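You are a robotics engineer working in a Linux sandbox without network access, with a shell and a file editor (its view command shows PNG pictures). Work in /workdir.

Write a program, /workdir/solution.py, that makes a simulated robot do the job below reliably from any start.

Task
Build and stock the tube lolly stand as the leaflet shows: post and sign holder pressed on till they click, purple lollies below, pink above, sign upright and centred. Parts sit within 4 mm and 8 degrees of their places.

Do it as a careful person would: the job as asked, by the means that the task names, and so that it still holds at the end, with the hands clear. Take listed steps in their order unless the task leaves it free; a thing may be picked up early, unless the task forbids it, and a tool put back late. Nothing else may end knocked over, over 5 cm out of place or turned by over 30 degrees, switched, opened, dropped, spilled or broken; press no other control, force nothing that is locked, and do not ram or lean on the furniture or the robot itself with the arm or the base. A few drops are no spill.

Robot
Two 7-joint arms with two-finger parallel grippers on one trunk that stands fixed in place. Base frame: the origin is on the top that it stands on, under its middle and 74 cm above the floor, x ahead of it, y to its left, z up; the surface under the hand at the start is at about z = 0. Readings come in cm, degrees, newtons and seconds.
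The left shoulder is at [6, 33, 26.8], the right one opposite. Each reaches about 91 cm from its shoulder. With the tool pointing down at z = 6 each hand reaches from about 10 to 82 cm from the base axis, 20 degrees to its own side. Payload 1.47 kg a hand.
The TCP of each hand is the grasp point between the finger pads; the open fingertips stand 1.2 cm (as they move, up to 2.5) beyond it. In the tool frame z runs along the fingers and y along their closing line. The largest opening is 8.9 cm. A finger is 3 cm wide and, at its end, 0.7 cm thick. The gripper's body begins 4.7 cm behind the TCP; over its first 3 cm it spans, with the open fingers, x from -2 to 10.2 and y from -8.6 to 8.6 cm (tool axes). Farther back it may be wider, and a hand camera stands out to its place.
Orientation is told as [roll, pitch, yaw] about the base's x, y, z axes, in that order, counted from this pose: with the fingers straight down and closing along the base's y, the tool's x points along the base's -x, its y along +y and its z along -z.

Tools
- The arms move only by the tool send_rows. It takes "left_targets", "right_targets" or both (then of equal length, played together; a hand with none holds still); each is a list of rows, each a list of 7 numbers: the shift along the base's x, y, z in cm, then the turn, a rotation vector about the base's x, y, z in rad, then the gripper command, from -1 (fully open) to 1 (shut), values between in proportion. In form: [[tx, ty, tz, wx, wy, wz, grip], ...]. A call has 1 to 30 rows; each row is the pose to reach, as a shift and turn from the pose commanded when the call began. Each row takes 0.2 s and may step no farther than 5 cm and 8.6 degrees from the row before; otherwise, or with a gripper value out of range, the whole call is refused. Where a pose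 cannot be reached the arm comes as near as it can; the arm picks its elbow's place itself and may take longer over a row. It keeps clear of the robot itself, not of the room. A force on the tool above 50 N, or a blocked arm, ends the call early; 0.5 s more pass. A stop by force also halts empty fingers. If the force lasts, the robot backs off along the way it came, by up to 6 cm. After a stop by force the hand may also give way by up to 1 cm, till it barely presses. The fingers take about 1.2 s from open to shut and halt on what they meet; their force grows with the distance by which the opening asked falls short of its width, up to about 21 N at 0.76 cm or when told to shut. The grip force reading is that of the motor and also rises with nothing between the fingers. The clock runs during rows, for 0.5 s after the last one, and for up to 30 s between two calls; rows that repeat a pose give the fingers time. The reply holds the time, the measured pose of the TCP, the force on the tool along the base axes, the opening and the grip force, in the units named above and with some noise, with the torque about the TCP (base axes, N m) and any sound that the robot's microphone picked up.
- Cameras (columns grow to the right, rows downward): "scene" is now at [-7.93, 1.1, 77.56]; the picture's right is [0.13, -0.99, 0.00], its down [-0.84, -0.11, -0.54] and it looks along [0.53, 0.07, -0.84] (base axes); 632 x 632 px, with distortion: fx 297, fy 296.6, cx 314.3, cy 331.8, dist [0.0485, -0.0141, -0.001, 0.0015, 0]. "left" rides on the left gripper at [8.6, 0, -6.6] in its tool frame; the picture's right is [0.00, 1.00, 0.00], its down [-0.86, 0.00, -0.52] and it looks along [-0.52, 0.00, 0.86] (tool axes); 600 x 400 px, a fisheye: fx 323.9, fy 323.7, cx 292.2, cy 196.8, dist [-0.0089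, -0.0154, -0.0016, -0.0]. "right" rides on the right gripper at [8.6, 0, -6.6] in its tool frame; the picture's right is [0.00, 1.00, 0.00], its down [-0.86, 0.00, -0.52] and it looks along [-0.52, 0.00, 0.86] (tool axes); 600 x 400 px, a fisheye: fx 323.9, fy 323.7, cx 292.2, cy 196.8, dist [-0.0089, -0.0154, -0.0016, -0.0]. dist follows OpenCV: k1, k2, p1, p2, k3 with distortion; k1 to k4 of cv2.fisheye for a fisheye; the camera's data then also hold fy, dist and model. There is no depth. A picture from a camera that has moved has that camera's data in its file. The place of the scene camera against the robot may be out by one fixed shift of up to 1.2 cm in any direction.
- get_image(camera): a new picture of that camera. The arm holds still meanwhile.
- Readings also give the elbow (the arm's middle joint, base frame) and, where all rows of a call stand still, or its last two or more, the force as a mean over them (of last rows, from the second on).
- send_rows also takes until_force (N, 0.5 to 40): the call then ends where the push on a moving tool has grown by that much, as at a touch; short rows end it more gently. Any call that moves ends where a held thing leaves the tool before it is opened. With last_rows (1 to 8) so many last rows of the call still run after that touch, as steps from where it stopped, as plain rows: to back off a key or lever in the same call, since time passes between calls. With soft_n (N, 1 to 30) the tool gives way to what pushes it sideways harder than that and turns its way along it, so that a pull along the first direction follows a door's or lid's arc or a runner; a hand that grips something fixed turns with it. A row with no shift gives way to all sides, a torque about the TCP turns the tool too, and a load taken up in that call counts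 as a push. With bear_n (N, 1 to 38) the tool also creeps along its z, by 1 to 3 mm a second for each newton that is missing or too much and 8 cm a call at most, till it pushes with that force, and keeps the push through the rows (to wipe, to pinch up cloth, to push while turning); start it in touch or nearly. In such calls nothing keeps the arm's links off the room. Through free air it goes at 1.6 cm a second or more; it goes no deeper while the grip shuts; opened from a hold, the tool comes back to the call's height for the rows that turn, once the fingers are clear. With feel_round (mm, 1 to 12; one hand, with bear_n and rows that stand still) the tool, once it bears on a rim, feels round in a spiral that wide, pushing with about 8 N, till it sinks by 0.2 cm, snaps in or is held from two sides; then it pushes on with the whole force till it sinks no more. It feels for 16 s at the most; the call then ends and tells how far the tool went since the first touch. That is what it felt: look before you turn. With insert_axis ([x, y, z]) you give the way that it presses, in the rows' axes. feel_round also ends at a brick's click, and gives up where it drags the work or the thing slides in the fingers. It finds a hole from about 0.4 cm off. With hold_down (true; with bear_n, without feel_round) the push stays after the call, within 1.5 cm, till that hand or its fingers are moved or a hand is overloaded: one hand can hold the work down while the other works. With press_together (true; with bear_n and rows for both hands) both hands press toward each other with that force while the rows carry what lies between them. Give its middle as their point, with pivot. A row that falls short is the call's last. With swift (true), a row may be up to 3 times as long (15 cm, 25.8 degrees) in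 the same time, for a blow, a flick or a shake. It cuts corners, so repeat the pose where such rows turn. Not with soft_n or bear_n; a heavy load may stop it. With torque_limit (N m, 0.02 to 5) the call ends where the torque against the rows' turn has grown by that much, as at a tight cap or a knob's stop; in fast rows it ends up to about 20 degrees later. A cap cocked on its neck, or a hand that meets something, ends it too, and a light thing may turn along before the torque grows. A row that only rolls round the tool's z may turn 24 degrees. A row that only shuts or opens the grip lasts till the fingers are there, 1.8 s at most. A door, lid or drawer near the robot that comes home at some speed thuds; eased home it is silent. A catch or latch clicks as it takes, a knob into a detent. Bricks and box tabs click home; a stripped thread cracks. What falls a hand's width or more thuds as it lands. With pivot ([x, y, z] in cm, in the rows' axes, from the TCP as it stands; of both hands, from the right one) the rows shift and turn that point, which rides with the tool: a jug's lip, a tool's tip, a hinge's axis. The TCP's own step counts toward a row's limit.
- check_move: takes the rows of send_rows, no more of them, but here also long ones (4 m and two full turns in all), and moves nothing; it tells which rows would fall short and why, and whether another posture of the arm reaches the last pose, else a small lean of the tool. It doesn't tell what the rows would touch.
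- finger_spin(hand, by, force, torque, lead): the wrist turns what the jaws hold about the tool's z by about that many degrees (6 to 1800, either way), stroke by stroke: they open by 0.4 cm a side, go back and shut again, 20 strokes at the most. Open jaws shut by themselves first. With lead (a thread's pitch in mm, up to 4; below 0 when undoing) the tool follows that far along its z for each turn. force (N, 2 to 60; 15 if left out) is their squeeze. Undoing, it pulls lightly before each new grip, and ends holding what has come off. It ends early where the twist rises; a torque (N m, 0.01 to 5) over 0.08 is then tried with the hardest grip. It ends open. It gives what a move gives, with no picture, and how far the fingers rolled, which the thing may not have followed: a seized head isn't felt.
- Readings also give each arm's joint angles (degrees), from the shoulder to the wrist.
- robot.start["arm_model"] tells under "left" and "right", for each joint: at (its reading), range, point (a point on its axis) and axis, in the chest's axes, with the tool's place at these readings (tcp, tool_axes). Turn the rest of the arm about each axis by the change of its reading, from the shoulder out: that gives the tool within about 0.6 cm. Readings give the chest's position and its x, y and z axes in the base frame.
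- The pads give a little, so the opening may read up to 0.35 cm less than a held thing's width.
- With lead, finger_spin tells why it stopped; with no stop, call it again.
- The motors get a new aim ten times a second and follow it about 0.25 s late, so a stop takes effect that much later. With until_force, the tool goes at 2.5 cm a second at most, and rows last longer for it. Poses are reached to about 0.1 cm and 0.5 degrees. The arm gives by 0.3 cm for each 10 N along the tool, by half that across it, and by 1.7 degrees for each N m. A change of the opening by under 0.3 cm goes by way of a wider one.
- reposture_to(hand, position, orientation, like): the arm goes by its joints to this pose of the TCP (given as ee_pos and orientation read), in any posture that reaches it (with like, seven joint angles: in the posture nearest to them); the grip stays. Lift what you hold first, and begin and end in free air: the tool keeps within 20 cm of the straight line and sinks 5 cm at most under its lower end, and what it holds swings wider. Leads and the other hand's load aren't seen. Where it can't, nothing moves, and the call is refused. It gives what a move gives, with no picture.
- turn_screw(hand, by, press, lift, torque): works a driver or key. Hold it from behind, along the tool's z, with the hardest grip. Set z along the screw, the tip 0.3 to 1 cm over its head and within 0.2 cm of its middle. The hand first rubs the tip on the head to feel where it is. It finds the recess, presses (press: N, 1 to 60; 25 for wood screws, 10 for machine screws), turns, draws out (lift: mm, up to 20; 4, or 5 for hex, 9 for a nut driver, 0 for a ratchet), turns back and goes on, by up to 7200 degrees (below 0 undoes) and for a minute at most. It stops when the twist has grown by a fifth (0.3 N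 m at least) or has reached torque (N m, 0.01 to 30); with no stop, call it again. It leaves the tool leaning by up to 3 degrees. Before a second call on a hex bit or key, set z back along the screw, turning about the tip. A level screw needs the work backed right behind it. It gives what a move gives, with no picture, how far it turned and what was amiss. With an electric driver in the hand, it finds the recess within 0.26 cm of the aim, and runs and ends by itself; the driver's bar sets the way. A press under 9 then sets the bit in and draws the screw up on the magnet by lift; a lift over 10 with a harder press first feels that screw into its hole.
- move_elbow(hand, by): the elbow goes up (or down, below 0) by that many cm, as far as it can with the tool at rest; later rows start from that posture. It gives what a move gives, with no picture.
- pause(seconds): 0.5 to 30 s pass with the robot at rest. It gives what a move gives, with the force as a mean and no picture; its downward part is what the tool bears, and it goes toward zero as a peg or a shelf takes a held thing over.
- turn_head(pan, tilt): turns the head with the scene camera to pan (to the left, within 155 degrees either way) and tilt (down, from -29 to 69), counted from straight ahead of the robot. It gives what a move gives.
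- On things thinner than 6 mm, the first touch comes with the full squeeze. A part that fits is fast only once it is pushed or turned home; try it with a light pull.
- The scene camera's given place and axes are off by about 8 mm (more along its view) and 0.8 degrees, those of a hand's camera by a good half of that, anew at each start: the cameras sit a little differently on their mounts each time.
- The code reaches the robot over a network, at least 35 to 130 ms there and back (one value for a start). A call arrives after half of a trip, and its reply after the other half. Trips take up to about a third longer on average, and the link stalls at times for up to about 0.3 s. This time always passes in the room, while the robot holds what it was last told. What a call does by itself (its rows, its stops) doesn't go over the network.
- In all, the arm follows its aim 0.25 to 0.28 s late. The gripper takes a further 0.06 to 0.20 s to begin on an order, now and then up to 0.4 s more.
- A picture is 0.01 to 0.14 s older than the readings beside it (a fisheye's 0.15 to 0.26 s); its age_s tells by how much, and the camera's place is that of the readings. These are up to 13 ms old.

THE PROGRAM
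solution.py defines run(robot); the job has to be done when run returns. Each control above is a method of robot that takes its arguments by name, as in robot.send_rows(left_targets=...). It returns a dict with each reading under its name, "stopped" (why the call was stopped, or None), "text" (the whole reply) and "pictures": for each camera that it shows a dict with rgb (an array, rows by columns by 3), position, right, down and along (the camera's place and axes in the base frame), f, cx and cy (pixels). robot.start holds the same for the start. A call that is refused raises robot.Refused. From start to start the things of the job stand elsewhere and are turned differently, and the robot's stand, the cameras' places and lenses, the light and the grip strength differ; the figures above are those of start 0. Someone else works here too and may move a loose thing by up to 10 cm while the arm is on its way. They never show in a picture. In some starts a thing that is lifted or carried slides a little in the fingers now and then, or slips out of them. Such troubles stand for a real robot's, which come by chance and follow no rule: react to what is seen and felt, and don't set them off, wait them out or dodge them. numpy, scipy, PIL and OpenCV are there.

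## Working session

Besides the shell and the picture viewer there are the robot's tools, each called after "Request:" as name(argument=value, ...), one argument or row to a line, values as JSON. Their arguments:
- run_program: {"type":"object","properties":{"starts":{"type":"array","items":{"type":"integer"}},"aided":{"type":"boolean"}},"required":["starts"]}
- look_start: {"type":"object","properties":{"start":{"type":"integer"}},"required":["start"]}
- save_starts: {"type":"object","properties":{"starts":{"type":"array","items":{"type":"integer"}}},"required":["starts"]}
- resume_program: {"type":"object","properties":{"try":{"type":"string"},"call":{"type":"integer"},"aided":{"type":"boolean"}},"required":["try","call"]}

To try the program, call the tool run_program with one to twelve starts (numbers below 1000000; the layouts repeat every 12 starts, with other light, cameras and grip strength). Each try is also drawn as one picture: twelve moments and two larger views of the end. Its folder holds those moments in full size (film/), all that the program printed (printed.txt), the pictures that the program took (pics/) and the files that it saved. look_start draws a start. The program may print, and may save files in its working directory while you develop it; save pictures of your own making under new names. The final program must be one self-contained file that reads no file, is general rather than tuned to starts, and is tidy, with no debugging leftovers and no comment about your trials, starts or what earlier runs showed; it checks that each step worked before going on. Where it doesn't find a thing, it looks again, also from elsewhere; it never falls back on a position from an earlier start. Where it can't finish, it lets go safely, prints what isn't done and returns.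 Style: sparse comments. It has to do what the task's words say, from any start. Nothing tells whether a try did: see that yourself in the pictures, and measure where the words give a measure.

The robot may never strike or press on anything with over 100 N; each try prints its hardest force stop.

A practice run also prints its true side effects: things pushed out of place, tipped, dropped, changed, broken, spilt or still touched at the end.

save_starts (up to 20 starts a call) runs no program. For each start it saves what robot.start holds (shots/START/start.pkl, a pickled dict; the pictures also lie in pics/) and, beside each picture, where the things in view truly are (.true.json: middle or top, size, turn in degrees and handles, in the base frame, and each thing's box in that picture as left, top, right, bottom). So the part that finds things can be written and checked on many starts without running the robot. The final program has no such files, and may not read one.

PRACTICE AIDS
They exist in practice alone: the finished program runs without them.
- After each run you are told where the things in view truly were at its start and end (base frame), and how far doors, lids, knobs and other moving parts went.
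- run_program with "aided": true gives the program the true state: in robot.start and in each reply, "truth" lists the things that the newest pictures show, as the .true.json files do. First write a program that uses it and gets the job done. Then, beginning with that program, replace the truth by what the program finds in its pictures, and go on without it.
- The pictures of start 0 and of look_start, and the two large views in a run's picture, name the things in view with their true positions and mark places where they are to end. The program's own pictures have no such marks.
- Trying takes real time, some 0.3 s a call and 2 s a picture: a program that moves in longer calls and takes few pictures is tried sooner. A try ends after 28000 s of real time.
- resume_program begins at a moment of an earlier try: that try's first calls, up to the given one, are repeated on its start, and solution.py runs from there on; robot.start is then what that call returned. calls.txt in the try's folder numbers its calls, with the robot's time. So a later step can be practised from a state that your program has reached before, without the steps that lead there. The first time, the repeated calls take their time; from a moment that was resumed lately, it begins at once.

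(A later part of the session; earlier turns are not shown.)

```bash
cd /workdir; python3 -c "
import pickle
for s in range(12):
    d=pickle.load(open(f'shots/{s}/start.pkl','rb'))
    print(s,d.get('head pan, tilt'),d['left_ee_pos'],d['left_orientation'],d['right_ee_pos'],d['right_orientation'],d['chest position'], d['arm_model']['left']['point'][0])
    for c,p in d['pictures'].items(): print('      ',c,p['position'],p['along'],p['f'],p['cx'],p['cy'],p['rgb'].shape,p.get('model'),p.get('dist'))
    print('    ',d['left_joint angles'],d['right_joint angles'])
d=pickle.load(open(f'shots/2/start.pkl','rb'))
print(d['text'])
"
```

```text
0 [7.7, 57.5] [40.97, 42.57, 27.62] [0.0, 0.0, 0.0] [46.03, -4.8, 25.64] [0.0, 0.0, 0.0] [0.0, 0.0, 26.8] [6.0, 33.0, 0.0]
       scene [-7.93  1.1  77.56] [ 0.5324  0.0723 -0.8434] 297.0 314.3 331.8 (632, 632, 3) radial [ 0.0485 -0.0141 -0.001   0.0015  0.    ]
       right [37.42 -4.74 32.31] [ 5.182e-01 -7.000e-04 -8.553e-01] 323.9 292.2 196.8 (400, 600, 3) fisheye [-0.0089 -0.0154 -0.0016 -0.    ]
       left [32.36 42.55 34.19] [ 5.181e-01 -4.000e-04 -8.553e-01] 323.9 292.2 196.8 (400, 600, 3) fisheye [-0.0089 -0.0154 -0.0016 -0.    ]
     [-31.9, -23.2, 14.3, 130.9, 5.9, 71.7, 159.4] [27.3, 2.8, 8.0, 108.9, -0.4, 68.3, -144.5]
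1 [8.2, 63.2] [39.54, 24.05, 27.63] [0.0, -0.1, 0.0] [38.51, -7.15, 32.08] [0.0, 0.0, 0.0] [0.02, 0.0, 26.82] [6.0, 33.0, 0.0]
       scene [-8.78  1.04 76.78] [ 0.4456  0.064  -0.893 ] 251.2 314.3 331.8 (632, 632, 3) radial [ 0.0485 -0.0141 -0.001   0.0015  0.    ]
       right [29.92 -7.09 38.74] [ 5.183e-01 -3.000e-04 -8.552e-01] 323.9 292.2 196.8 (400, 600, 3) fisheye [-0.0089 -0.0154 -0.0016 -0.    ]
       left [30.94 24.06 34.2 ] [ 5.196e-01  3.000e-04 -8.544e-01] 323.9 292.2 196.8 (400, 600, 3) fisheye [-0.0089 -0.0154 -0.0016 -0.    ]
     [80.0, -44.1, -48.8, 131.4, -32.0, 82.5, -134.6] [41.0, -12.4, -2.2, 114.8, -0.5, 77.6, -141.0]
2 None [46.72, 44.19, 32.19] [0.0, 0.0, 0.0] [46.2, 2.59, 34.46] [0.0, -0.1, -0.1] [-0.0, -0.01, 26.79] [6.0, 33.0, 0.0]
       scene [-184.36  451.08  151.87] [-0.2777 -0.8333 -0.4781] 263.1 314.3 331.8 (632, 632, 3) radial [ 0.0485 -0.0141 -0.001   0.0015  0.    ]
       right [37.58  2.63 41.1 ] [ 5.199e-01 -4.000e-04 -8.542e-01] 323.9 292.2 196.8 (400, 600, 3) fisheye [-0.0089 -0.0154 -0.0016 -0.    ]
       left [38.13 44.22 38.75] [ 0.5179  0.0011 -0.8554] 323.9 292.2 196.8 (400, 600, 3) fisheye [-0.0089 -0.0154 -0.0016 -0.    ]
     [-24.1, -11.2, 7.9, 113.3, 1.6, 77.8, 163.3] [36.1, 12.1, 6.4, 82.9, -1.5, 85.0, -137.4]
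3 None [41.0, 31.52, 25.52] [0.0, -0.1, 0.0] [38.28, -8.2, 29.57] [0.0, 0.0, 0.0] [-0.01, 0.0, 26.78] [6.0, 33.0, 0.0]
       scene [-138.63  462.31   93.63] [-0.3941 -0.8952 -0.208 ] 263.1 314.3 331.8 (632, 632, 3) radial [ 0.0485 -0.0141 -0.001   0.0015  0.    ]
       right [29.67 -8.25 36.19] [ 5.163e-01  5.000e-04 -8.564e-01] 323.9 292.2 196.8 (400, 600, 3) fisheye [-0.0089 -0.0154 -0.0016 -0.    ]
       left [32.35 31.49 32.09] [ 5.173e-01  8.000e-04 -8.558e-01] 323.9 292.2 196.8 (400, 600, 3) fisheye [-0.0089 -0.0154 -0.0016 -0.    ]
     [75.9, -51.2, -54.5, 133.0, -39.7, 84.4, -140.9] [44.6, -14.0, -6.3, 120.4, -1.6, 73.5, -141.1]
4 None [38.72, 25.34, 34.98] [0.0, 0.0, 0.0] [38.5, -7.16, 28.5] [0.0, 0.0, 0.0] [0.01, -0.0, 26.8] [6.0, 33.0, 0.0]
       scene [-190.81  458.     99.79] [-0.2893 -0.922  -0.2572] 263.1 314.3 331.8 (632, 632, 3) radial [ 0.0485 -0.0141 -0.001   0.0015  0.    ]
       right [29.84 -7.23 35.16] [ 0.5168 -0.0013 -0.8562] 323.9 292.2 196.8 (400, 600, 3) fisheye [-0.0089 -0.0154 -0.0016 -0.    ]
       left [30.06 25.3  41.52] [ 0.5169 -0.0012 -0.856 ] 323.9 292.2 196.8 (400, 600, 3) fisheye [-0.0089 -0.0154 -0.0016 -0.    ]
     [43.4, -30.3, -22.2, 122.6, -11.0, 85.8, -155.3] [40.9, -12.2, -2.2, 120.4, -0.5, 71.8, -141.1]
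5 None [42.29, 35.09, 29.76] [0.0, 0.0, 0.0] [38.64, -6.37, 31.53] [0.0, 0.0, 0.0] [0.01, 0.01, 26.79] [6.0, 33.0, 0.0]
       scene [-180.71  448.83  138.03] [-0.3069 -0.853  -0.4222] 263.1 314.3 331.8 (632, 632, 3) radial [ 0.0485 -0.0141 -0.001   0.0015  0.    ]
       right [29.97 -6.4  38.17] [ 0.5165 -0.0019 -0.8563] 323.9 292.2 196.8 (400, 600, 3) fisheye [-0.0089 -0.0154 -0.0016 -0.    ]
       left [33.64 35.06 36.33] [ 0.5161 -0.0014 -0.8565] 323.9 292.2 196.8 (400, 600, 3) fisheye [-0.0089 -0.0154 -0.0016 -0.    ]
     [60.3, -38.1, -48.1, 125.9, -27.6, 82.7, -157.2] [37.7, -11.3, 1.4, 114.6, 0.2, 76.7, -141.0]
6 [7.8, 63.2] [37.59, 27.02, 33.91] [0.0, 0.0, 0.0] [45.35, -9.11, 25.81] [0.0, 0.0, 0.0] [0.01, 0.01, 26.79] [6.0, 33.0, 0.0]
       scene [-8.76  0.99 76.79] [ 0.4465  0.0613 -0.8927] 268.2 314.3 331.8 (632, 632, 3) radial [ 0.0485 -0.0141 -0.001   0.0015  0.    ]
       right [36.52 -9.09 32.31] [ 0.5183 -0.0009 -0.8552] 323.9 292.2 196.8 (400, 600, 3) fisheye [-0.0089 -0.0154 -0.0016 -0.    ]
       left [28.99 26.99 40.46] [ 5.183e-01 -7.000e-04 -8.552e-01] 323.9 292.2 196.8 (400, 600, 3) fisheye [-0.0089 -0.0154 -0.0016 -0.    ]
     [80.3, -50.6, -43.0, 124.4, -32.0, 96.1, -134.2] [25.5, -2.8, 5.6, 115.0, 0.3, 67.7, -149.0]
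7 [23.0, 61.7] [41.16, 49.11, 31.07] [0.0, 0.0, 0.0] [66.53, -33.01, 21.61] [0.0, 0.0, 0.0] [-0.0, -0.01, 26.8] [6.0, 33.0, 0.0]
       scene [-9.06  2.94 76.98] [ 0.4369  0.1853 -0.8802] 270.4 314.3 331.8 (632, 632, 3) radial [ 0.0485 -0.0141 -0.001   0.0015  0.    ]
       right [ 57.92 -32.96  28.29] [ 5.184e-01  7.000e-04 -8.552e-01] 323.9 292.2 196.8 (400, 600, 3) fisheye [-0.0089 -0.0154 -0.0016 -0.    ]
       left [32.56 49.14 37.64] [ 0.5178  0.0009 -0.8555] 323.9 292.2 196.8 (400, 600, 3) fisheye [-0.0089 -0.0154 -0.0016 -0.    ]
     [-42.0, -18.7, 14.9, 121.6, 4.9, 76.6, 150.9] [-30.1, 33.2, 41.4, 81.7, -22.2, 73.4, -167.0]
8 [-6.6, 60.9] [50.75, 3.1, 29.81] [0.0, 0.0, 0.0] [33.5, -31.94, 34.41] [0.0, 0.0, 0.0] [0.01, -0.01, 26.8] [6.0, 33.0, 0.0]
       scene [-8.4  -0.88 77.08] [ 0.4826 -0.0557 -0.8741] 335.5 314.3 331.8 (632, 632, 3) radial [ 0.0485 -0.0141 -0.001   0.0015  0.    ]
       right [ 24.84 -31.88  41.06] [ 0.5176 -0.0014 -0.8556] 323.9 292.2 196.8 (400, 600, 3) fisheye [-0.0089 -0.0154 -0.0016 -0.    ]
       left [42.11  3.13 36.37] [ 5.173e-01 -7.000e-04 -8.558e-01] 323.9 292.2 196.8 (400, 600, 3) fisheye [-0.0089 -0.0154 -0.0016 -0.    ]
     [7.9, 13.3, 29.7, 90.9, -6.7, 77.7, -141.7] [64.6, -55.4, -35.0, 129.6, -28.6, 99.0, -142.0]
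9 [9.6, 66.4] [36.81, 28.0, 30.43] [0.0, 0.0, 0.0] [55.39, -5.72, 26.68] [0.0, 0.0, 0.0] [-0.01, 0.0, 26.78] [6.0, 33.0, 0.0]
       scene [-9.3   1.14 76.4 ] [ 0.3951  0.0672 -0.9162] 304.2 314.3 331.8 (632, 632, 3) radial [ 0.0485 -0.0141 -0.001   0.0015  0.    ]
       right [46.67 -5.75 33.36] [ 0.5166  0.0011 -0.8563] 323.9 292.2 196.8 (400, 600, 3) fisheye [-0.0089 -0.0154 -0.0016 -0.    ]
       left [28.15 27.98 36.99] [ 5.165e-01  3.000e-04 -8.563e-01] 323.9 292.2 196.8 (400, 600, 3) fisheye [-0.0089 -0.0154 -0.0016 -0.    ]
     [72.5, -50.7, -42.2, 131.9, -31.3, 90.2, -137.4] [1.5, 20.1, 33.5, 88.2, -11.3, 75.1, -143.7]
10 [10.9, 61.0] [42.8, 47.7, 29.23] [0.0, 0.0, 0.0] [38.59, 6.55, 28.68] [0.0, 0.0, 0.0] [-0.0, -0.0, 26.81] [6.0, 33.0, 0.0]
       scene [-8.5   1.44 77.08] [ 0.4756  0.0914 -0.8749] 322.8 314.3 331.8 (632, 632, 3) radial [ 0.0485 -0.0141 -0.001   0.0015  0.    ]
       right [29.92  6.56 35.32] [ 5.181e-01  1.000e-04 -8.553e-01] 323.9 292.2 196.8 (400, 600, 3) fisheye [-0.0089 -0.0154 -0.0016 -0.    ]
       left [34.12 47.69 35.78] [ 5.180e-01  1.000e-04 -8.554e-01] 323.9 292.2 196.8 (400, 600, 3) fisheye [-0.0089 -0.0154 -0.0016 -0.    ]
     [-56.1, -18.7, 29.8, 122.6, 9.6, 74.0, 149.7] [44.0, 6.7, 6.9, 99.3, -0.8, 74.1, -128.9]
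11 None [39.33, 35.92, 30.79] [0.0, 0.0, 0.0] [46.26, -1.79, 29.29] [-0.1, -0.1, -0.1] [0.02, -0.01, 26.79] [6.0, 33.0, 0.0]
       scene [-166.94  490.94  127.8 ] [-0.2377 -0.9198 -0.3123] 314.2 314.3 331.8 (632, 632, 3) radial [ 0.0485 -0.0141 -0.001   0.0015  0.    ]
       right [37.57 -1.71 35.9 ] [ 5.191e-01 -7.000e-04 -8.547e-01] 323.9 292.2 196.8 (400, 600, 3) fisheye [-0.0089 -0.0154 -0.0016 -0.    ]
       left [30.67 35.95 37.36] [ 5.170e-01 -1.000e-04 -8.561e-01] 323.9 292.2 196.8 (400, 600, 3) fisheye [-0.0089 -0.0154 -0.0016 -0.    ]
     [-39.6, -32.4, 26.6, 130.0, 14.1, 80.0, 160.8] [24.9, 6.1, 13.7, 99.2, -1.6, 74.8, -141.0]
clock: 0.0
left_ee_pos: [46.72, 44.19, 32.19]
left_orientation: [0.0, 0.0, 0.0]
left_contact_force: [0.8, -0.1, 0.8]
left_moment: [0.02, 0.0, -0.01]
left_width: 8.86
left_grip_force: 0.1
left_joint angles: [-24.1, -11.2, 7.9, 113.3, 1.6, 77.8, 163.3]
left_elbow: [5.75, 31.87, 56.3]
right_ee_pos: [46.2, 2.59, 34.46]
right_orientation: [0.0, -0.1, -0.1]
right_contact_force: [0.0, 0.3, 0.4]
right_moment: [0.01, 0.01, 0.02]
right_width: 8.89
right_grip_force: 0.1
right_joint angles: [36.1, 12.1, 6.4, 82.9, -1.5, 85.0, -137.4]
right_elbow: [14.72, -26.03, 54.43]
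chest position: [-0.0, -0.01, 26.79]
chest axes: [[1.0, -0.0002, 0.0], [0.0002, 1.0, 0.0], [0.0, 0.0, 1.0]]
```

View /workdir/runs/002_start1/pics/000_scene.png

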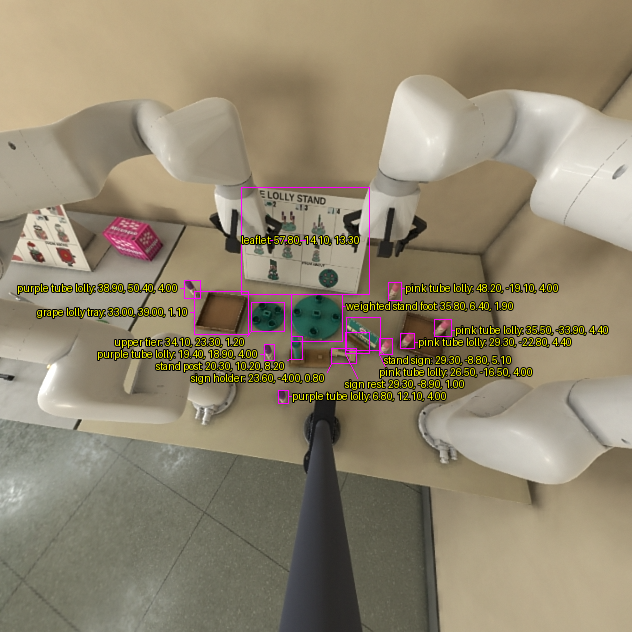

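```bash
cd /workdir; mkdir -p dev; cat > dev/base0.py <<'E'
import numpy as np, cv2, pickle, time
from scipy.spatial.transform import Rotation as Rot
R0=np.diag([-1.,1,-1])
def ori(rpy): return Rot.from_euler('xyz',rpy,degrees=True).as_matrix()@R0
class Arm:
    def __init__(s,robot,h):
        s.r=robot;s.h=h;s.last=robot.start;s.sync();s.g=-1
    def sync(s):
        s.p=np.array(s.last[s.h+'_ee_pos'],float);s.R=ori(s.last[s.h+'_orientation'])
    def go(s,p=None,R=None,g=None,step=3.,ang=7.,hold=1,**kw):
        p=s.p if p is None else np.array(p,float);R=s.R if R is None else R
        if g is not None:s.g=g
        w=Rot.from_matrix(R@s.R.T).as_rotvec();d=p-s.p
        n=int(max(1,np.ceil(np.linalg.norm(d)/step),np.ceil(np.degrees(np.linalg.norm(w))/ang)))
        ts=[(i+1)/n for i in range(n)]+[1]*hold;t0=0
        while ts:
            c,ts=ts[:30],ts[30:]
            rows=[[*map(float,d*(t-t0)),*map(float,w*(t-t0)),float(s.g)] for t in c]
            s.last=s.r.send_rows(**{s.h+'_targets':rows},**kw);t0=c[-1]
            if s.last['stopped']:
                print('STOP',s.last['stopped']);s.sync();return s.last
        s.p=p;s.R=R
        return s.last
    def look(s,name):
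        r=s.r.get_image(camera=s.h);pic=r['pictures'][s.h]
        pickle.dump(r,open(name+'.pkl','wb'))
        cv2.imwrite(name+'.png',pic['rgb'][::-1,::-1,::-1])
        return r
CAM=np.array([8.6,0,-6.6]);AL=np.array([-.518,0,.855])
def camgo(a,target,R,dist,**k):
    c=np.array(target)-R@AL*dist
    return a.go(c-R@CAM,R,**k)
E
cat dev/base0.py > solution.py; cat >> solution.py <<'E'
def run(robot):
    L=Arm(robot,'left');Rr=Arm(robot,'right')
    print(Rr.go([35,-10,32])['text'], Rr.last.keys(), Rr.last['pictures'].keys())
    Rr.go([35,-30,32])
    R=ori([0,-25,0])
    L.go([38,20,32])
    def lf(y,z): return [50+z*.362,y,z]
    for i,(y,z,d) in enumerate([(10.8,14,30),(25,19,16),(16,19,16),(6,19,16),(-3,19,16),(-3,11,17),(6,11,17),(16,11,17),(25,11,17),(21,4.5,20),(1,4.5,20)]):
        r=camgo(L,lf(y,z),R,d)
        print(r['left_ee_pos'],r['left_joint angles'])
        r=L.look(f'leaf{i}')
    print(r['text'])
E
```

```text
(no output)
```

Request:
run_program(
  starts=[0],
  aided=true,
)

```text
start 0: the program ran to its end; ended at 22 s after 25 calls; force stops 0; side effects: none; picture: runs/003_start0/film.png
truly, at the start (base frame, cm): weighted stand foot middle [36.8, -4.1, 1.9], turned 82.0 degrees; upper tier middle [35.0, 17.2, 1.2], turned 46.0 degrees; stand sign middle [20.5, -8.8, 5.1], turned -68.0 degrees; purple tube lolly middle [30.7, 51.3, 4.0], turned -66.0 degrees; purple tube lolly middle [48.6, 39.6, 4.0], turned -71.0 degrees; purple tube lolly middle [22.3, 19.3, 4.0], turned 115.0 degrees; purple tube lolly middle [46.8, 28.1, 4.0], turned 18.0 degrees; pink tube lolly middle [14.6, -18.0, 4.0], turned 124.0 degrees; pink tube lolly middle [31.0, -16.5, 4.0], turned 3.0 degrees; pink tube lolly middle [20.2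, -16.9, 4.0], turned 93.0 degrees; pink tube lolly middle [37.7, -36.1, 4.0], turned -101.0 degrees; stand post middle [19.4, 11.4, 8.2], turned -108.0 degrees; sign holder middle [3.4, 17.2, 3.9], turned -92.0 degrees; leaflet middle [59.6, 10.8, 13.3], turned -90.0 degrees; grape lolly tray middle [33.0, 39.0, 1.1], turned -90.0 degrees; strawberry lolly tray middle [33.0, -25.0, 1.1], turned -90.0 degrees
truly, at the end (base frame, cm): weighted stand foot middle [36.8, -4.1, 1.9], turned 82.0 degrees; upper tier middle [35.0, 17.2, 1.2], turned 46.0 degrees; stand sign middle [20.5, -8.8, 5.1], turned -68.0 degrees; purple tube lolly middle [30.7, 51.3, 4.0], turned -66.0 degrees; purple tube lolly middle [48.6, 39.6, 4.0], turned -71.0 degrees; purple tube lolly middle [22.3, 19.3, 4.0], turned 115.0 degrees; purple tube lolly middle [46.8, 28.1, 4.0], turned 18.0 degrees; pink tube lolly middle [14.6, -18.0, 4.0], turned 124.0 degrees; pink tube lolly middle [31.0, -16.5, 4.0], turned 3.0 degrees; pink tube lolly middle [20.2, -16.9, 4.0], turned 93.0 degrees; pink tube lolly middle [37.7, -36.1, 4.0], turned -101.0 degrees; stand post middle [19.4, 11.4, 8.2], turned -108.0 degrees; leaflet middle [59.6, 10.8, 13.3], turned -90.0 degrees; strawberry lolly tray middle [33.0, -25.0, 1.1], turned -90.0 degrees; sign rest middle [20.5, -8.8, 1.0], turned -68.0 degrees; parts block middle [18.4, 8.1, 1.3], turned -108.0 degrees
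clock: 1.9
left_ee_pos: [40.97, 42.56, 27.62]
left_orientation: [0.0, 0.0, 0.0]
left_contact_force: [-0.1, -0.1, 0.6]
left_moment: [0.01, 0.02, -0.01]
left_width: 8.87
left_grip_force: 0.2
left_joint angles: [-31.9, -23.2, 14.3, 130.9, 5.9, 71.7, 159.4]
left_elbow: [0.92, 28.4, 55.76]
right_ee_pos: [35.0, -10.06, 32.02]
right_orientation: [0.0, 0.0, 0.0]
right_contact_force: [0.5, 0.3, 0.9]
right_moment: [-0.03, -0.01, -0.01]
right_width: 8.87
right_grip_force: 0.0
right_joint angles: [28.4, -21.5, 8.2, 122.9, 3.1, 78.4, -144.6]
right_elbow: [0.5, -35.31, 55.91]
right joints allow a turn about the tool's z of: [360.0, -30.0]
chest position: [0.0, 0.0, 26.8]
chest axes: [[1.0, -0.0001, 0.0], [0.0001, 1.0, 0.0], [0.0, 0.0, 1.0]]
head pan, tilt: [7.7, 57.5] dict_keys(['stopped', 'text', 'clock', 'left_ee_pos', 'left_orientation', 'left_contact_force', 'left_moment', 'left_width', 'left_grip_force', 'left_joint angles', 'left_elbow', 'right_ee_pos', 'right_orientation', 'right_contact_force', 'right_moment', 'right_width', 'right_grip_force', 'right_joint angles', 'right_elbow', "right joints allow a turn about the tool's z of", 'chest position', 'chest axes', 'head pan, tilt', 'truth', 'pictures']) dict_keys([])
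[40.69, 10.8, 28.35] [-43.1, -70.9, 57.3, 136.5, 56.3, 71.9, 172.4]
[54.22, 24.99, 25.49] [-72.3, -49.9, 69.1, 130.4, 59.7, 55.8, 149.3]
[54.21, 15.85, 25.59] [-68.8, -55.0, 73.4, 124.8, 60.3, 58.4, 161.1]
[54.18, 5.93, 25.56] [-68.8, -58.4, 79.1, 114.6, 59.4, 61.0, 174.0]
[54.14, -1.3, 25.42] [-81.8, -92.9, 61.5, 102.8, 88.2, 93.4, 175.6]
[51.85, -1.2, 20.89] [-74.8, -96.5, 66.3, 110.7, 89.7, 89.5, 175.7]
[51.83, -1.11, 20.83] [-74.8, -96.6, 66.3, 110.9, 89.7, 89.5, 175.5]
[51.84, -1.11, 20.83] [-74.8, -96.6, 66.3, 110.9, 89.7, 89.5, 175.5]
[51.84, -1.1, 20.83] [-74.8, -96.6, 66.3, 110.9, 89.7, 89.5, 175.5]
[51.84, -1.11, 20.83] [-74.8, -96.6, 66.3, 110.9, 89.7, 89.5, 175.5]
[51.86, -1.27, 20.86] [-75.2, -97.3, 65.7, 110.6, 90.5, 90.3, 175.2]
taken
```

```bash
cd /workdir; ls runs/003_start0 runs/003_start0/pics; cat runs/003_start0/calls.txt | cut -c1-200 | head -30; python3 -c "
import cv2,numpy as np
ims=[cv2.imread(f'runs/003_start0/leaf{i}.png') for i in range(6)]
cv2.imwrite('pics/a.png',np.vstack([np.hstack(ims[2*i:2*i+2]) for i in range(3)]))
"
```

```text
runs/003_start0:
calls.txt
film
film.png
leaf0.pkl
leaf0.png
leaf1.pkl
leaf1.png
leaf10.pkl
leaf10.png
leaf2.pkl
leaf2.png
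leaf3.pkl
leaf3.png
leaf4.pkl
leaf4.png
leaf5.pkl
leaf5.png
leaf6.pkl
leaf6.png
leaf7.pkl
leaf7.png
leaf8.pkl
leaf8.png
leaf9.pkl
leaf9.png
pics
printed.txt
solution.py

runs/003_start0/pics:
000_left.json
000_left.png
000_right.json
000_right.png
000_scene.json
000_scene.png
006_left.json
006_left.png
008_left.json
008_left.png
011_left.json
011_left.png
013_left.json
013_left.png
015_left.json
015_left.png
017_left.json
017_left.png
020_left.json
020_left.png
022_left.json
022_left.png
024_left.json
024_left.png
026_left.json
026_left.png
028_left.json
028_left.png
1 1.9 s send_rows
2 4.1 s send_rows
3 6.5 s send_rows
4 8.2 s send_rows
5 8.3 s get_image
6 10.5 s send_rows
7 10.7 s get_image
8 12.1 s send_rows
9 12.2 s get_image
10 13.9 s send_rows
11 14.1 s get_image
12 15.4 s send_rows
13 15.5 s get_image
14 16.6 s send_rows
15 16.7 s get_image
16 17.6 s send_rows
17 17.7 s get_image
18 18.6 s send_rows
19 18.7 s get_image
20 19.6 s send_rows
21 19.7 s get_image
22 20.5 s send_rows
23 20.6 s get_image
24 21.5 s send_rows
25 21.6 s get_image
```

View /workdir/pics/a.png

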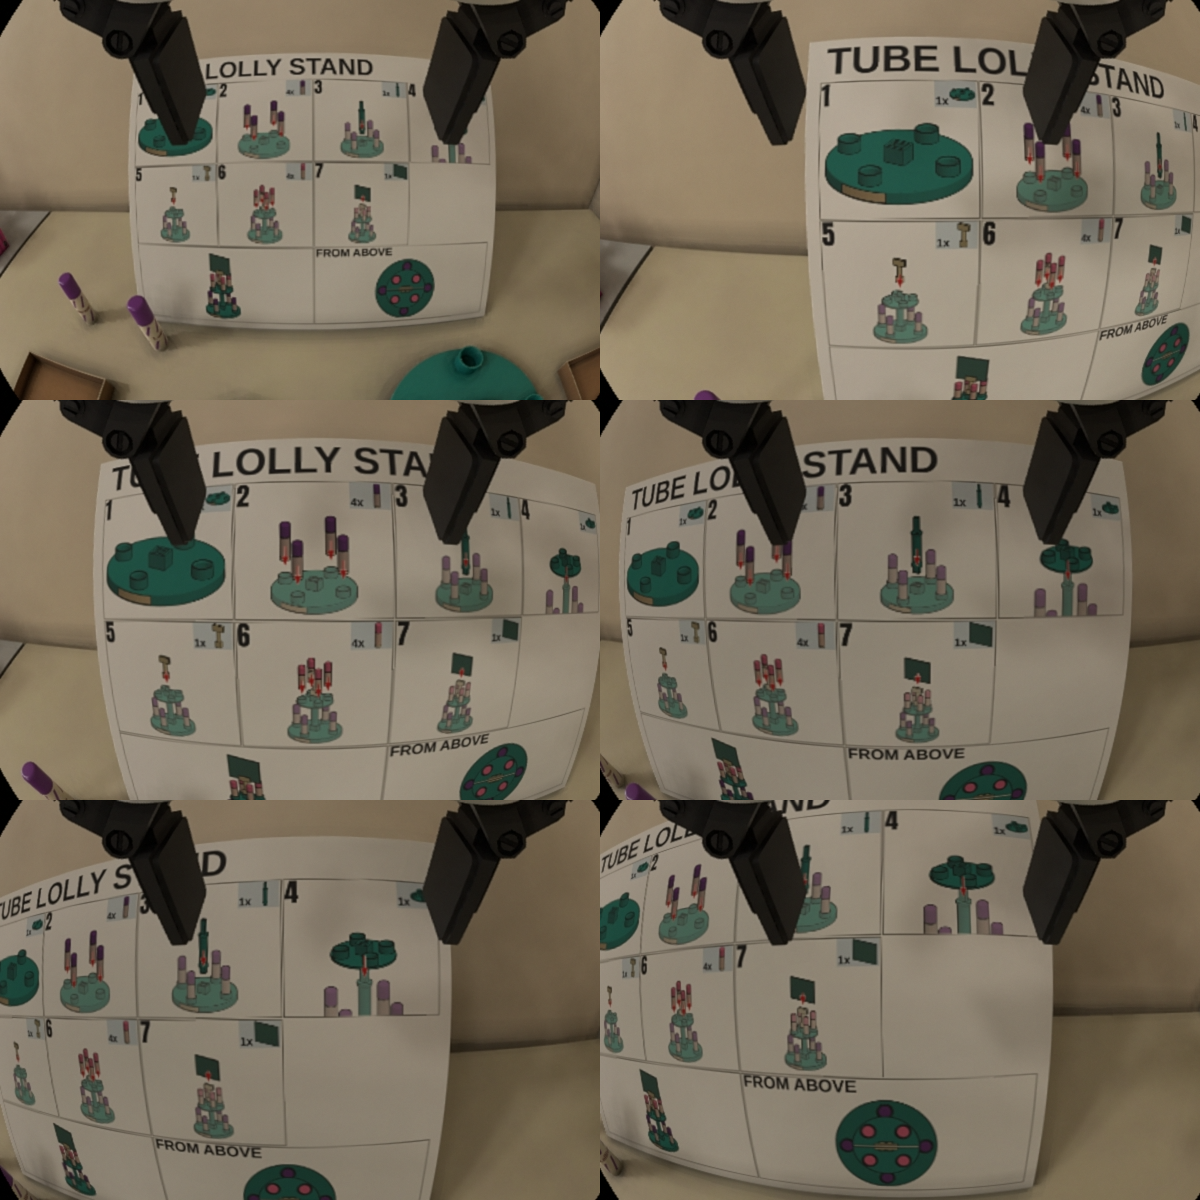

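View /workdir/runs/003_start0/film.png

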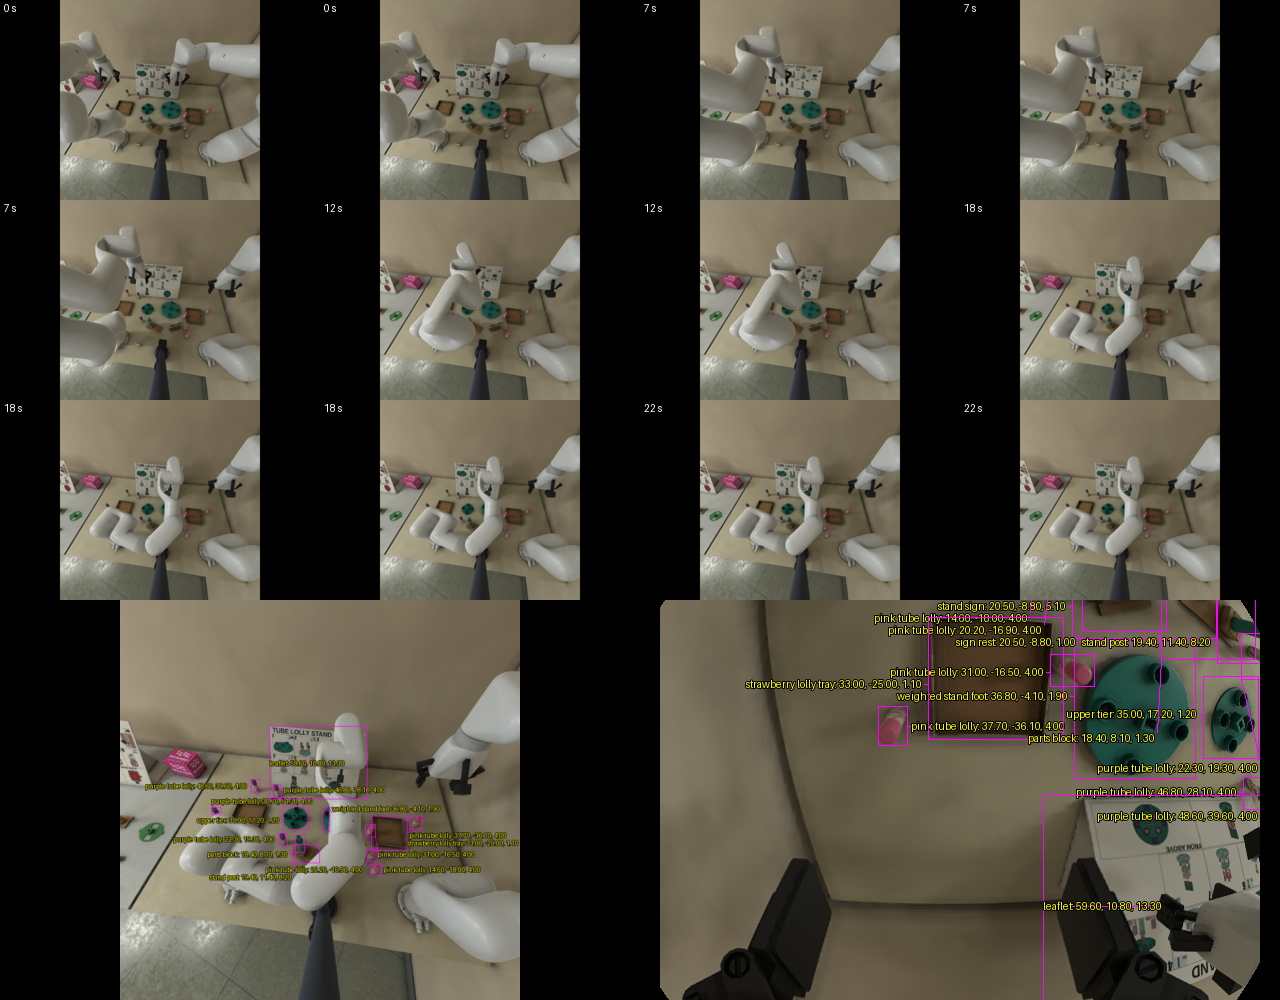

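```bash
cd /workdir; ls -la runs/003_start0/film; python3 -c "
import pickle
d=pickle.load(open('runs/003_start0/leaf0.pkl','rb'))
print(d.keys()); print(d['truth'])
import numpy as np
for s in range(12):
    d=pickle.load(open(f'shots/{s}/start.pkl','rb'))
    print([d['arm_model'][h]['range'] for h in ('left','right')]==[[[-175.0, 175.0], [-116.0, 118.0], [-175.0, 175.0], [-3.0, 181.0], [-175.0, 175.0], [-95.0, 178.0], [-175.0, 175.0]]]*2, np.round(np.array(d['arm_model']['left']['tcp'])+d['chest position']-np.array(d['left_ee_pos']),2))
"
```

```text
total 1948
drwxr-xr-x 2 agent agent   4096 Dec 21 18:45 .
drwxr-xr-x 4 agent agent   4096 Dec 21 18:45 ..
-rw-r--r-- 1 agent agent 173476 Jan  1  1970 00_0s.png
-rw-r--r-- 1 agent agent 173476 Jan  1  1970 01_0s.png
-rw-r--r-- 1 agent agent 156905 Jan  1  1970 02_7s.png
-rw-r--r-- 1 agent agent 156905 Jan  1  1970 03_7s.png
-rw-r--r-- 1 agent agent 156905 Jan  1  1970 04_7s.png
-rw-r--r-- 1 agent agent 159744 Jan  1  1970 05_12s.png
-rw-r--r-- 1 agent agent 159744 Jan  1  1970 06_12s.png
-rw-r--r-- 1 agent agent 161299 Jan  1  1970 07_18s.png
-rw-r--r-- 1 agent agent 161299 Jan  1  1970 08_18s.png
-rw-r--r-- 1 agent agent 161299 Jan  1  1970 09_18s.png
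-rw-r--r-- 1 agent agent 169175 Jan  1  1970 10_22s.png
-rw-r--r-- 1 agent agent 169175 Jan  1  1970 11_22s.png
dict_keys(['stopped', 'text', 'taken', 'truth', 'pictures'])
[{'name': 'weighted stand foot', 'centre': [36.8, -4.1, 1.9], 'size': [17.2, 17.2, 3.8], 'yaw': 82.0, 'tilt': 0, 'foot_top_z': [0.0, 3.8]}, {'name': 'upper tier', 'centre': [35.0, 17.2, 1.2], 'size': [11.4, 11.4, 2.4], 'yaw': 46.0, 'tilt': 0, 'foot_top_z': [0.0, 2.4]}, {'name': 'stand sign', 'centre': [20.5, -8.8, 5.1], 'size': [11.0, 0.3, 9.0], 'yaw': -68.0, 'tilt': 0, 'foot_top_z': [0.6, 9.6]}, {'name': 'purple tube lolly', 'centre': [30.7, 51.3, 4.0], 'size': [2.2, 2.2, 8.0], 'yaw': -66.0, 'tilt': 0, 'foot_top_z': [0.0, 8.0]}, {'name': 'purple tube lolly', 'centre': [48.6, 39.6, 4.0], 'size': [2.2, 2.2, 8.0], 'yaw': -71.0, 'tilt': 0, 'foot_top_z': [0.0, 8.0]}, {'name': 'purple tube lolly', 'centre': [22.3, 19.3, 4.0], 'size': [2.2, 2.2, 8.0], 'yaw': 115.0, 'tilt': 0, 'foot_top_z': [0.0, 8.0]}, {'name': 'purple tube lolly', 'centre': [46.8, 28.1, 4.0], 'size': [2.2, 2.2, 8.0], 'yaw': 18.0, 'tilt': 0, 'foot_top_z': [0.0, 8.0]}, {'name': 'pink tube lolly', 'centre': [14.6, -18.0, 4.0], 'size': [2.2, 2.2, 8.0], 'yaw': 124.0, 'tilt': 0, 'foot_top_z': [0.0, 8.0]}, {'name': 'pink tube lolly', 'centre': [31.0, -16.5, 4.0], 'size': [2.2, 2.2, 8.0], 'yaw': 3.0, 'tilt': 0, 'foot_top_z': [0.0, 8.0]}, {'name': 'pink tube lolly', 'centre': [20.2, -16.9, 4.0], 'size': [2.2, 2.2, 8.0], 'yaw': 93.0, 'tilt': 0, 'foot_top_z': [0.0, 8.0]}, {'name': 'pink tube lolly', 'centre': [37.7, -36.1, 4.0], 'size': [2.2, 2.2, 8.0], 'yaw': -101.0, 'tilt': 0, 'foot_top_z': [0.0, 8.0]}, {'name': 'stand post', 'centre': [19.4, 11.4, 8.2], 'size': [2.7, 2.7, 14.7], 'yaw': -108.0, 'tilt': 0, 'foot_top_z': [0.8, 15.5]}, {'name': 'sign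 holder', 'centre': [3.4, 17.2, 3.9], 'size': [4.0, 1.6, 7.8], 'yaw': -92.0, 'tilt': 0, 'foot_top_z': [0.0, 7.8]}, {'name': 'leaflet', 'centre': [59.6, 10.8, 13.3], 'size': [42.0, 19.3, 26.5], 'yaw': -90.0, 'tilt': 0, 'foot_top_z': [0.0, 26.5]}, {'name': 'strawberry lolly tray', 'centre': [33.0, -25.0, 1.1], 'size': [13.5, 14.0, 2.2], 'yaw': -90.0, 'tilt': 0, 'foot_top_z': [0.0, 2.2]}, {'name': 'parts block', 'centre': [18.4, 8.1, 1.3], 'size': [13.0, 6.0, 2.6], 'yaw': -108.0, 'tilt': 0, 'foot_top_z': [0.0, 2.6]}]
True [-0.01 -0.03  0.01]
True [0.03 0.   0.03]
True [0.01 0.01 0.  ]
True [-0.01 -0.01 -0.02]
True [ 0.02  0.   -0.01]
True [ 0.02  0.01 -0.02]
True [ 0.01 -0.01 -0.02]
True [-0.01 -0.01 -0.01]
True [ 0.01 -0.01 -0.02]
True [ 0.    0.   -0.01]
True [0.   0.   0.02]
True [ 0.02 -0.01 -0.01]
```

```bash
cd /workdir; cat > dev/kin0.py <<'E'
def skew(a): return np.array([[0,-a[2],a[1]],[a[2],0,-a[0]],[-a[1],a[0],0.]])
class Kin:
    def __init__(s,start,h):
        m=start['arm_model'][h];c=np.array(start['chest position'])
        s.at=np.radians(m['at']);s.lim=np.radians(m['range'])
        s.pt=np.array(m['point'])+c;s.ax=np.array(m['axis']);s.ax/=np.linalg.norm(s.ax,axis=1)[:,None]
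        s.tcp=np.array(m['tcp'])+c;s.R=np.array(m['tool_axes']).T
        s.K=[skew(a) for a in s.ax];s.K2=[k@k for k in s.K];s.sg=s.ax[0,2]
    def fk(s,q):
        R=np.eye(3);t=np.zeros(3);P=[];A=[]
        for i in range(7):
            P.append(R@s.pt[i]+t);A.append(R@s.ax[i]);d=q[i]-s.at[i]
            Ri=np.eye(3)+np.sin(d)*s.K[i]+(1-np.cos(d))*s.K2[i]
            t=t+R@(s.pt[i]-Ri@s.pt[i]);R=R@Ri
        return R@s.tcp+t,R@s.R,np.array(P),np.array(A)
    def ik(s,p,R,q0=None):
        if q0 is None:
            az=np.arctan2(p[1]-s.pt[0,1],p[0]-s.pt[0,0]);q0=np.radians([0,0,0,90,0,90,0.]);q0[0]=s.sg*az
        q=q0.copy()
        for it in range(100):
            t,Rt,P,A=s.fk(q)
            e=np.r_[(p-t)/30,Rot.from_matrix(R@Rt.T).as_rotvec()]
            J=np.vstack([np.cross(A,t-P).T/30,A.T])
            Ji=J.T@np.linalg.inv(J@J.T+1e-4*np.eye(6))
            n=np.zeros(7);n[2]=-q[2]
            dq=Ji@e+.5*(n-Ji@J@n);dq*=min(1,.4/np.abs(dq).max());q=q+dq
            if np.abs(dq).max()<1e-3:break
        q[6]=(q[6]+np.pi)%(2*np.pi)-np.pi
        return np.degrees(q),np.linalg.norm(e)
def rpy(R): return [float(x) for x in Rot.from_matrix(R@R0.T).as_euler('xyz',degrees=True)]
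def jump(a,k,p,R):
    q,e=k.ik(np.array(p,float),R)
    try: a.last=a.r.reposture_to(hand=a.h,position=[float(x) for x in p],orientation=rpy(R),like=[float(x) for x in q])
    except a.r.Refused as ex:
        print('refused',ex,q.round(),e);return False
    a.sync();print(np.round(q),a.last[a.h+'_joint angles'],a.last['clock'],np.round(a.p-p,2));return True
E
cat dev/base0.py dev/kin0.py > dev/b1.py
python3 - <<'E'
exec(open('/workdir/dev/b1.py').read())
d=pickle.load(open('/workdir/shots/0/start.pkl','rb'))
for h in ['left','right']:
    k=Kin(d,h)
    t,R,P,A=k.fk(np.zeros(7)); print(t.round(2),R.round(2),P.round(2),A.round(2),sep='\n')
    for s in range(1,12,3):
        e=pickle.load(open(f'/workdir/shots/{s}/start.pkl','rb'))
        t,R,P,A=k.fk(np.radians(e[h+'_joint angles'])); print((t-e[h+'_ee_pos']).round(2),(P[3]-e[h+'_elbow']).round(2))
    print(k.ik(np.array([36,0,10.]),ori([0,0,0])),k.ik(np.array([36,0,10.]),ori([0,0,180])))
E
cat dev/b1.py > solution.py; cat >> solution.py <<'E'
def view(a,k,name,tg,yaw,pitch,dist,zs=33):
    R=ori([0,pitch,yaw]);c=np.array(tg)-R@AL*dist;p=c-R@CAM
    if a.p[2]<zs-1: a.go([a.p[0],a.p[1],zs])
    if jump(a,k,[p[0],p[1],max(zs,p[2])],R):
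        a.go(p,R,hold=2);a.look(name)
def run(robot):
    L=Arm(robot,'left');Rr=Arm(robot,'right');kl=Kin(robot.start,'left');kr=Kin(robot.start,'right')
    Rr.go([35,-10,32]);Rr.go([35,-35,32])
    view(L,kl,'tier0',[35,17.2,1.5],90,0,18)
    view(L,kl,'tier1',[35,17.2,1.5],90,31,16)
    view(L,kl,'tier2',[35,17.2,1.5],30,0,17)
    view(L,kl,'foot0',[36.8,-4.1,2],-100,0,20)
    view(L,kl,'foot1',[36.8,-4.1,2],-100,31,18)
    view(L,kl,'foot2',[36.8,-4.1,2],180,0,20)
    view(L,kl,'post0',[19.4,11.4,12],180,0,20)
    view(L,kl,'post1',[19.4,11.4,12],180,31,16)
    view(L,kl,'post2',[19.4,11.4,9],-120,0,24)
    view(L,kl,'hold0',[3.4,17.2,5],180,0,20)
    view(L,kl,'sign0',[20.5,-8.8,5],180,0,20)
    view(L,kl,'sign1',[20.5,-8.8,5],0,0,22)
E
```

```text
[ -4.11  33.01 115.04]
[[-1. -0. -0.]
 [ 0. -1. -0.]
 [-0. -0.  1.]]
[[  6.    33.    26.8 ]
 [  6.    33.    26.8 ]
 [  6.    33.    56.1 ]
 [ 11.24  33.    56.1 ]
 [  3.49  33.    90.36]
 [  3.49  33.    90.36]
 [ -4.11  33.01 100.06]]
[[ 0.  0. -1.]
 [-0.  1.  0.]
 [ 0. -0. -1.]
 [ 0.  1. -0.]
 [ 0.  0. -1.]
 [ 0.  1.  0.]
 [ 0.  0. -1.]]
[ 0.01  0.05 -0.03] [-0.06 -0.18  0.1 ]
[ 0.01 -0.04  0.04] [0.16 0.06 0.23]
[-0.   -0.08 -0.02] [-0.16  0.06  0.13]
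[-0.   -0.01  0.  ] [-0.03 -0.04  0.1 ]
(array([ 4.78678609e+01,  6.59036694e+00, -1.36119758e-01,  1.32133410e+02,
        1.33903275e-02,  4.12773211e+01, -1.32284870e+02]), np.float64(1.3301490770859638e-07)) (array([ 4.75774472e+01,  6.59036869e+00,  1.55631623e-01,  1.32133437e+02,
       -3.73437287e-02,  4.12773227e+01,  4.77526712e+01]), np.float64(1.6947204055783304e-07))
[ -4.08 -33.   115.04]
[[-1.  0.  0.]
 [-0. -1.  0.]
 [ 0.  0.  1.]]
[[  6.   -33.    26.8 ]
 [  6.   -33.    26.8 ]
 [  6.   -33.    56.11]
 [ 11.25 -33.    56.1 ]
 [  3.51 -32.99  90.36]
 [  3.51 -32.99  90.36]
 [ -4.09 -33.   100.06]]
[[ 0.  0.  1.]
 [ 0.  1.  0.]
 [ 0.  0.  1.]
 [ 0.  1. -0.]
 [ 0.  0.  1.]
 [-0.  1. -0.]
 [ 0.  0.  1.]]
[-0.    0.03 -0.02] [ 0.06 -0.24  0.1 ]
[-0.02 -0.02  0.02] [0.15 0.08 0.22]
[-0.01 -0.01 -0.04] [-0.2   0.2   0.03]
[ 0.01 -0.02 -0.04] [ 0.34 -0.06  0.12]
(array([ 4.78614211e+01,  6.58691912e+00, -1.35735231e-01,  1.32118678e+02,
        2.57811223e-02,  4.12808321e+01, -1.32298284e+02]), np.float64(1.3240573612139345e-07)) (array([ 4.75748859e+01,  6.58356624e+00,  1.54978251e-01,  1.32123041e+02,
       -2.47921895e-02,  4.12798185e+01,  4.77419784e+01]), np.float64(1.6823172782385904e-07))
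```

Request:
run_program(
  starts=[0],
  aided=true,
)

```text
start 0: the program ran to its end; ended at 91 s after 50 calls; force stops 0; side effects: none; picture: runs/004_start0/film.png
truly, at the start (base frame, cm): weighted stand foot middle [36.8, -4.1, 1.9], turned 82.0 degrees; upper tier middle [35.0, 17.2, 1.2], turned 46.0 degrees; stand sign middle [20.5, -8.8, 5.1], turned -68.0 degrees; purple tube lolly middle [30.7, 51.3, 4.0], turned -66.0 degrees; purple tube lolly middle [48.6, 39.6, 4.0], turned -71.0 degrees; purple tube lolly middle [22.3, 19.3, 4.0], turned 115.0 degrees; purple tube lolly middle [46.8, 28.1, 4.0], turned 18.0 degrees; pink tube lolly middle [14.6, -18.0, 4.0], turned 124.0 degrees; pink tube lolly middle [31.0, -16.5, 4.0], turned 3.0 degrees; pink tube lolly middle [20.2, -16.9, 4.0], turned 93.0 degrees; pink tube lolly middle [37.7, -36.1, 4.0], turned -101.0 degrees; stand post middle [19.4, 11.4, 8.2], turned -108.0 degrees; sign holder middle [3.4, 17.2, 3.9], turned -92.0 degrees; leaflet middle [59.6, 10.8, 13.3], turned -90.0 degrees; grape lolly tray middle [33.0, 39.0, 1.1], turned -90.0 degrees; strawberry lolly tray middle [33.0, -25.0, 1.1], turned -90.0 degrees
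truly, at the end (base frame, cm): weighted stand foot middle [36.8, -4.1, 1.9], turned 82.0 degrees; upper tier middle [35.0, 17.2, 1.2], turned 46.0 degrees; stand sign middle [20.5, -8.8, 5.1], turned -68.0 degrees; purple tube lolly middle [30.7, 51.3, 4.0], turned -66.0 degrees; purple tube lolly middle [48.6, 39.6, 4.0], turned -71.0 degrees; purple tube lolly middle [22.3, 19.3, 4.0], turned 115.0 degrees; purple tube lolly middle [46.8, 28.1, 4.0], turned 18.0 degrees; pink tube lolly middle [14.6, -18.0, 4.0], turned 124.0 degrees; pink tube lolly middle [31.0, -16.5, 4.0], turned 3.0 degrees; pink tube lolly middle [20.2, -16.9, 4.0], turned 93.0 degrees; pink tube lolly middle [37.7, -36.1, 4.0], turned -101.0 degrees; stand post middle [19.4, 11.4, 8.2], turned -108.0 degrees; sign holder middle [3.4, 17.2, 3.9], turned -92.0 degrees; sign rest middle [20.5, -8.8, 1.0], turned -68.0 degrees; parts block middle [18.4, 8.1, 1.3], turned -108.0 degrees; strawberry lolly tray middle [33.0, -25.0, 1.1], turned -90.0 degrees
[ 30. -28.  -0. 127.  -0.  81. -60.] [30.4, -28.3, -0.6, 126.8, -0.3, 81.5, -59.9] 10.8 [-0.05  0.01 -0.03]
[ -0. -37.  -0. 138.  31.  81. -96.] [1.5, -37.5, -1.3, 138.2, 30.6, 80.4, -95.1] 17.6 [ 0.05  0.02 -0.01]
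[  29.  -29.   -0.  127.   -0.   82. -121.] [29.6, -29.1, -0.5, 127.3, -0.3, 81.8, -120.9] 24.7 [-0.01 -0.03  0.03]
[ 49.  -2.   0. 102.  -0.  80. 129.] [39.5, -1.6, 9.1, 102.0, 0.2, 79.7, 128.4] 35.6 [-0.03 -0.    0.03]
[ 63.  30.  -0.  61. -20. 114. 139.] [63.4, 29.5, 0.0, 61.0, -19.6, 113.8, 139.3] 42.1 [ 0.01 -0.    0.  ]
[49.  3. -0. 97. -0. 80. 49.] [46.5, 2.8, 2.3, 96.9, -0.1, 80.2, 48.7] 50.0 [ 0.    0.   -0.02]
[ 55. -42.   0. 136.   0.  87.  55.] [53.1, -42.6, 1.2, 136.0, 0.8, 86.4, 53.9] 56.5 [-0.02  0.01 -0.02]
[ 98. -53.   0. 146. -30.  92.  99.] [100.0, -53.2, -0.6, 145.7, -30.9, 92.8, 99.5] 61.9 [-0.04  0.05  0.  ]
[ 50. -48.   0. 138.   0.  89. 110.] [49.5, -47.2, 0.2, 138.2, 0.3, 89.3, 109.8] 68.2 [ 0.06  0.   -0.03]
[ 92. -64.   0. 145.   0. 100.  92.] [87.2, -64.7, 2.6, 144.7, 2.4, 100.0, 88.6] 73.6 [-0.01  0.02 -0.05]
[ 69.  -6.   0. 107.   0.  79.  69.] [67.5, -5.8, 1.0, 106.5, 0.2, 79.4, 68.6] 80.1 [ 0.08 -0.01  0.03]
[  75.   -9.   -0.  110.   -0.   79. -106.] [71.8, -8.6, 2.5, 109.5, 0.3, 79.3, -105.8] 88.8 [-0.06 -0.01 -0.02]
```

```bash
cd /workdir; cat > mont.py <<'E'
import cv2,numpy as np,sys
# mont.py out cols gain files...
out,cols,gain=sys.argv[1],int(sys.argv[2]),float(sys.argv[3])
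ims=[]
for f in sys.argv[4:]:
    crop=None
    if '@' in f:
        f,c=f.split('@');crop=[float(x) for x in c.split(',')]
    im=cv2.imread(f)
    if crop:
        x,y,w,h=map(int,crop[:4]);im=cv2.resize(im[y:y+h,x:x+w],None,fx=crop[4],fy=crop[4],interpolation=cv2.INTER_CUBIC)
    im=(255*(im/255.)**(1/gain)).astype(np.uint8)
    cv2.putText(im,f.split('/')[-1][:-4],(3,12),0,.45,(0,255,255),1)
    ims.append(im)
H=max(i.shape[0] for i in ims);W=max(i.shape[1] for i in ims)
ims=[np.pad(i,((0,H-i.shape[0]),(0,W-i.shape[1]),(0,0))) for i in ims]
while len(ims)%cols: ims.append(ims[0]*0)
cv2.imwrite(out,np.vstack([np.hstack(ims[i:i+cols]) for i in range(0,len(ims),cols)]))
E
d=runs/004_start0; python3 mont.py pics/a.png 2 1.5 $d/tier{0,1,2}.png $d/foot{0,1,2}.png;python3 mont.py pics/b.png 2 1.5 $d/post{0,1,2}.png $d/hold0.png $d/sign{0,1}.png
```

```text
(no output)
```

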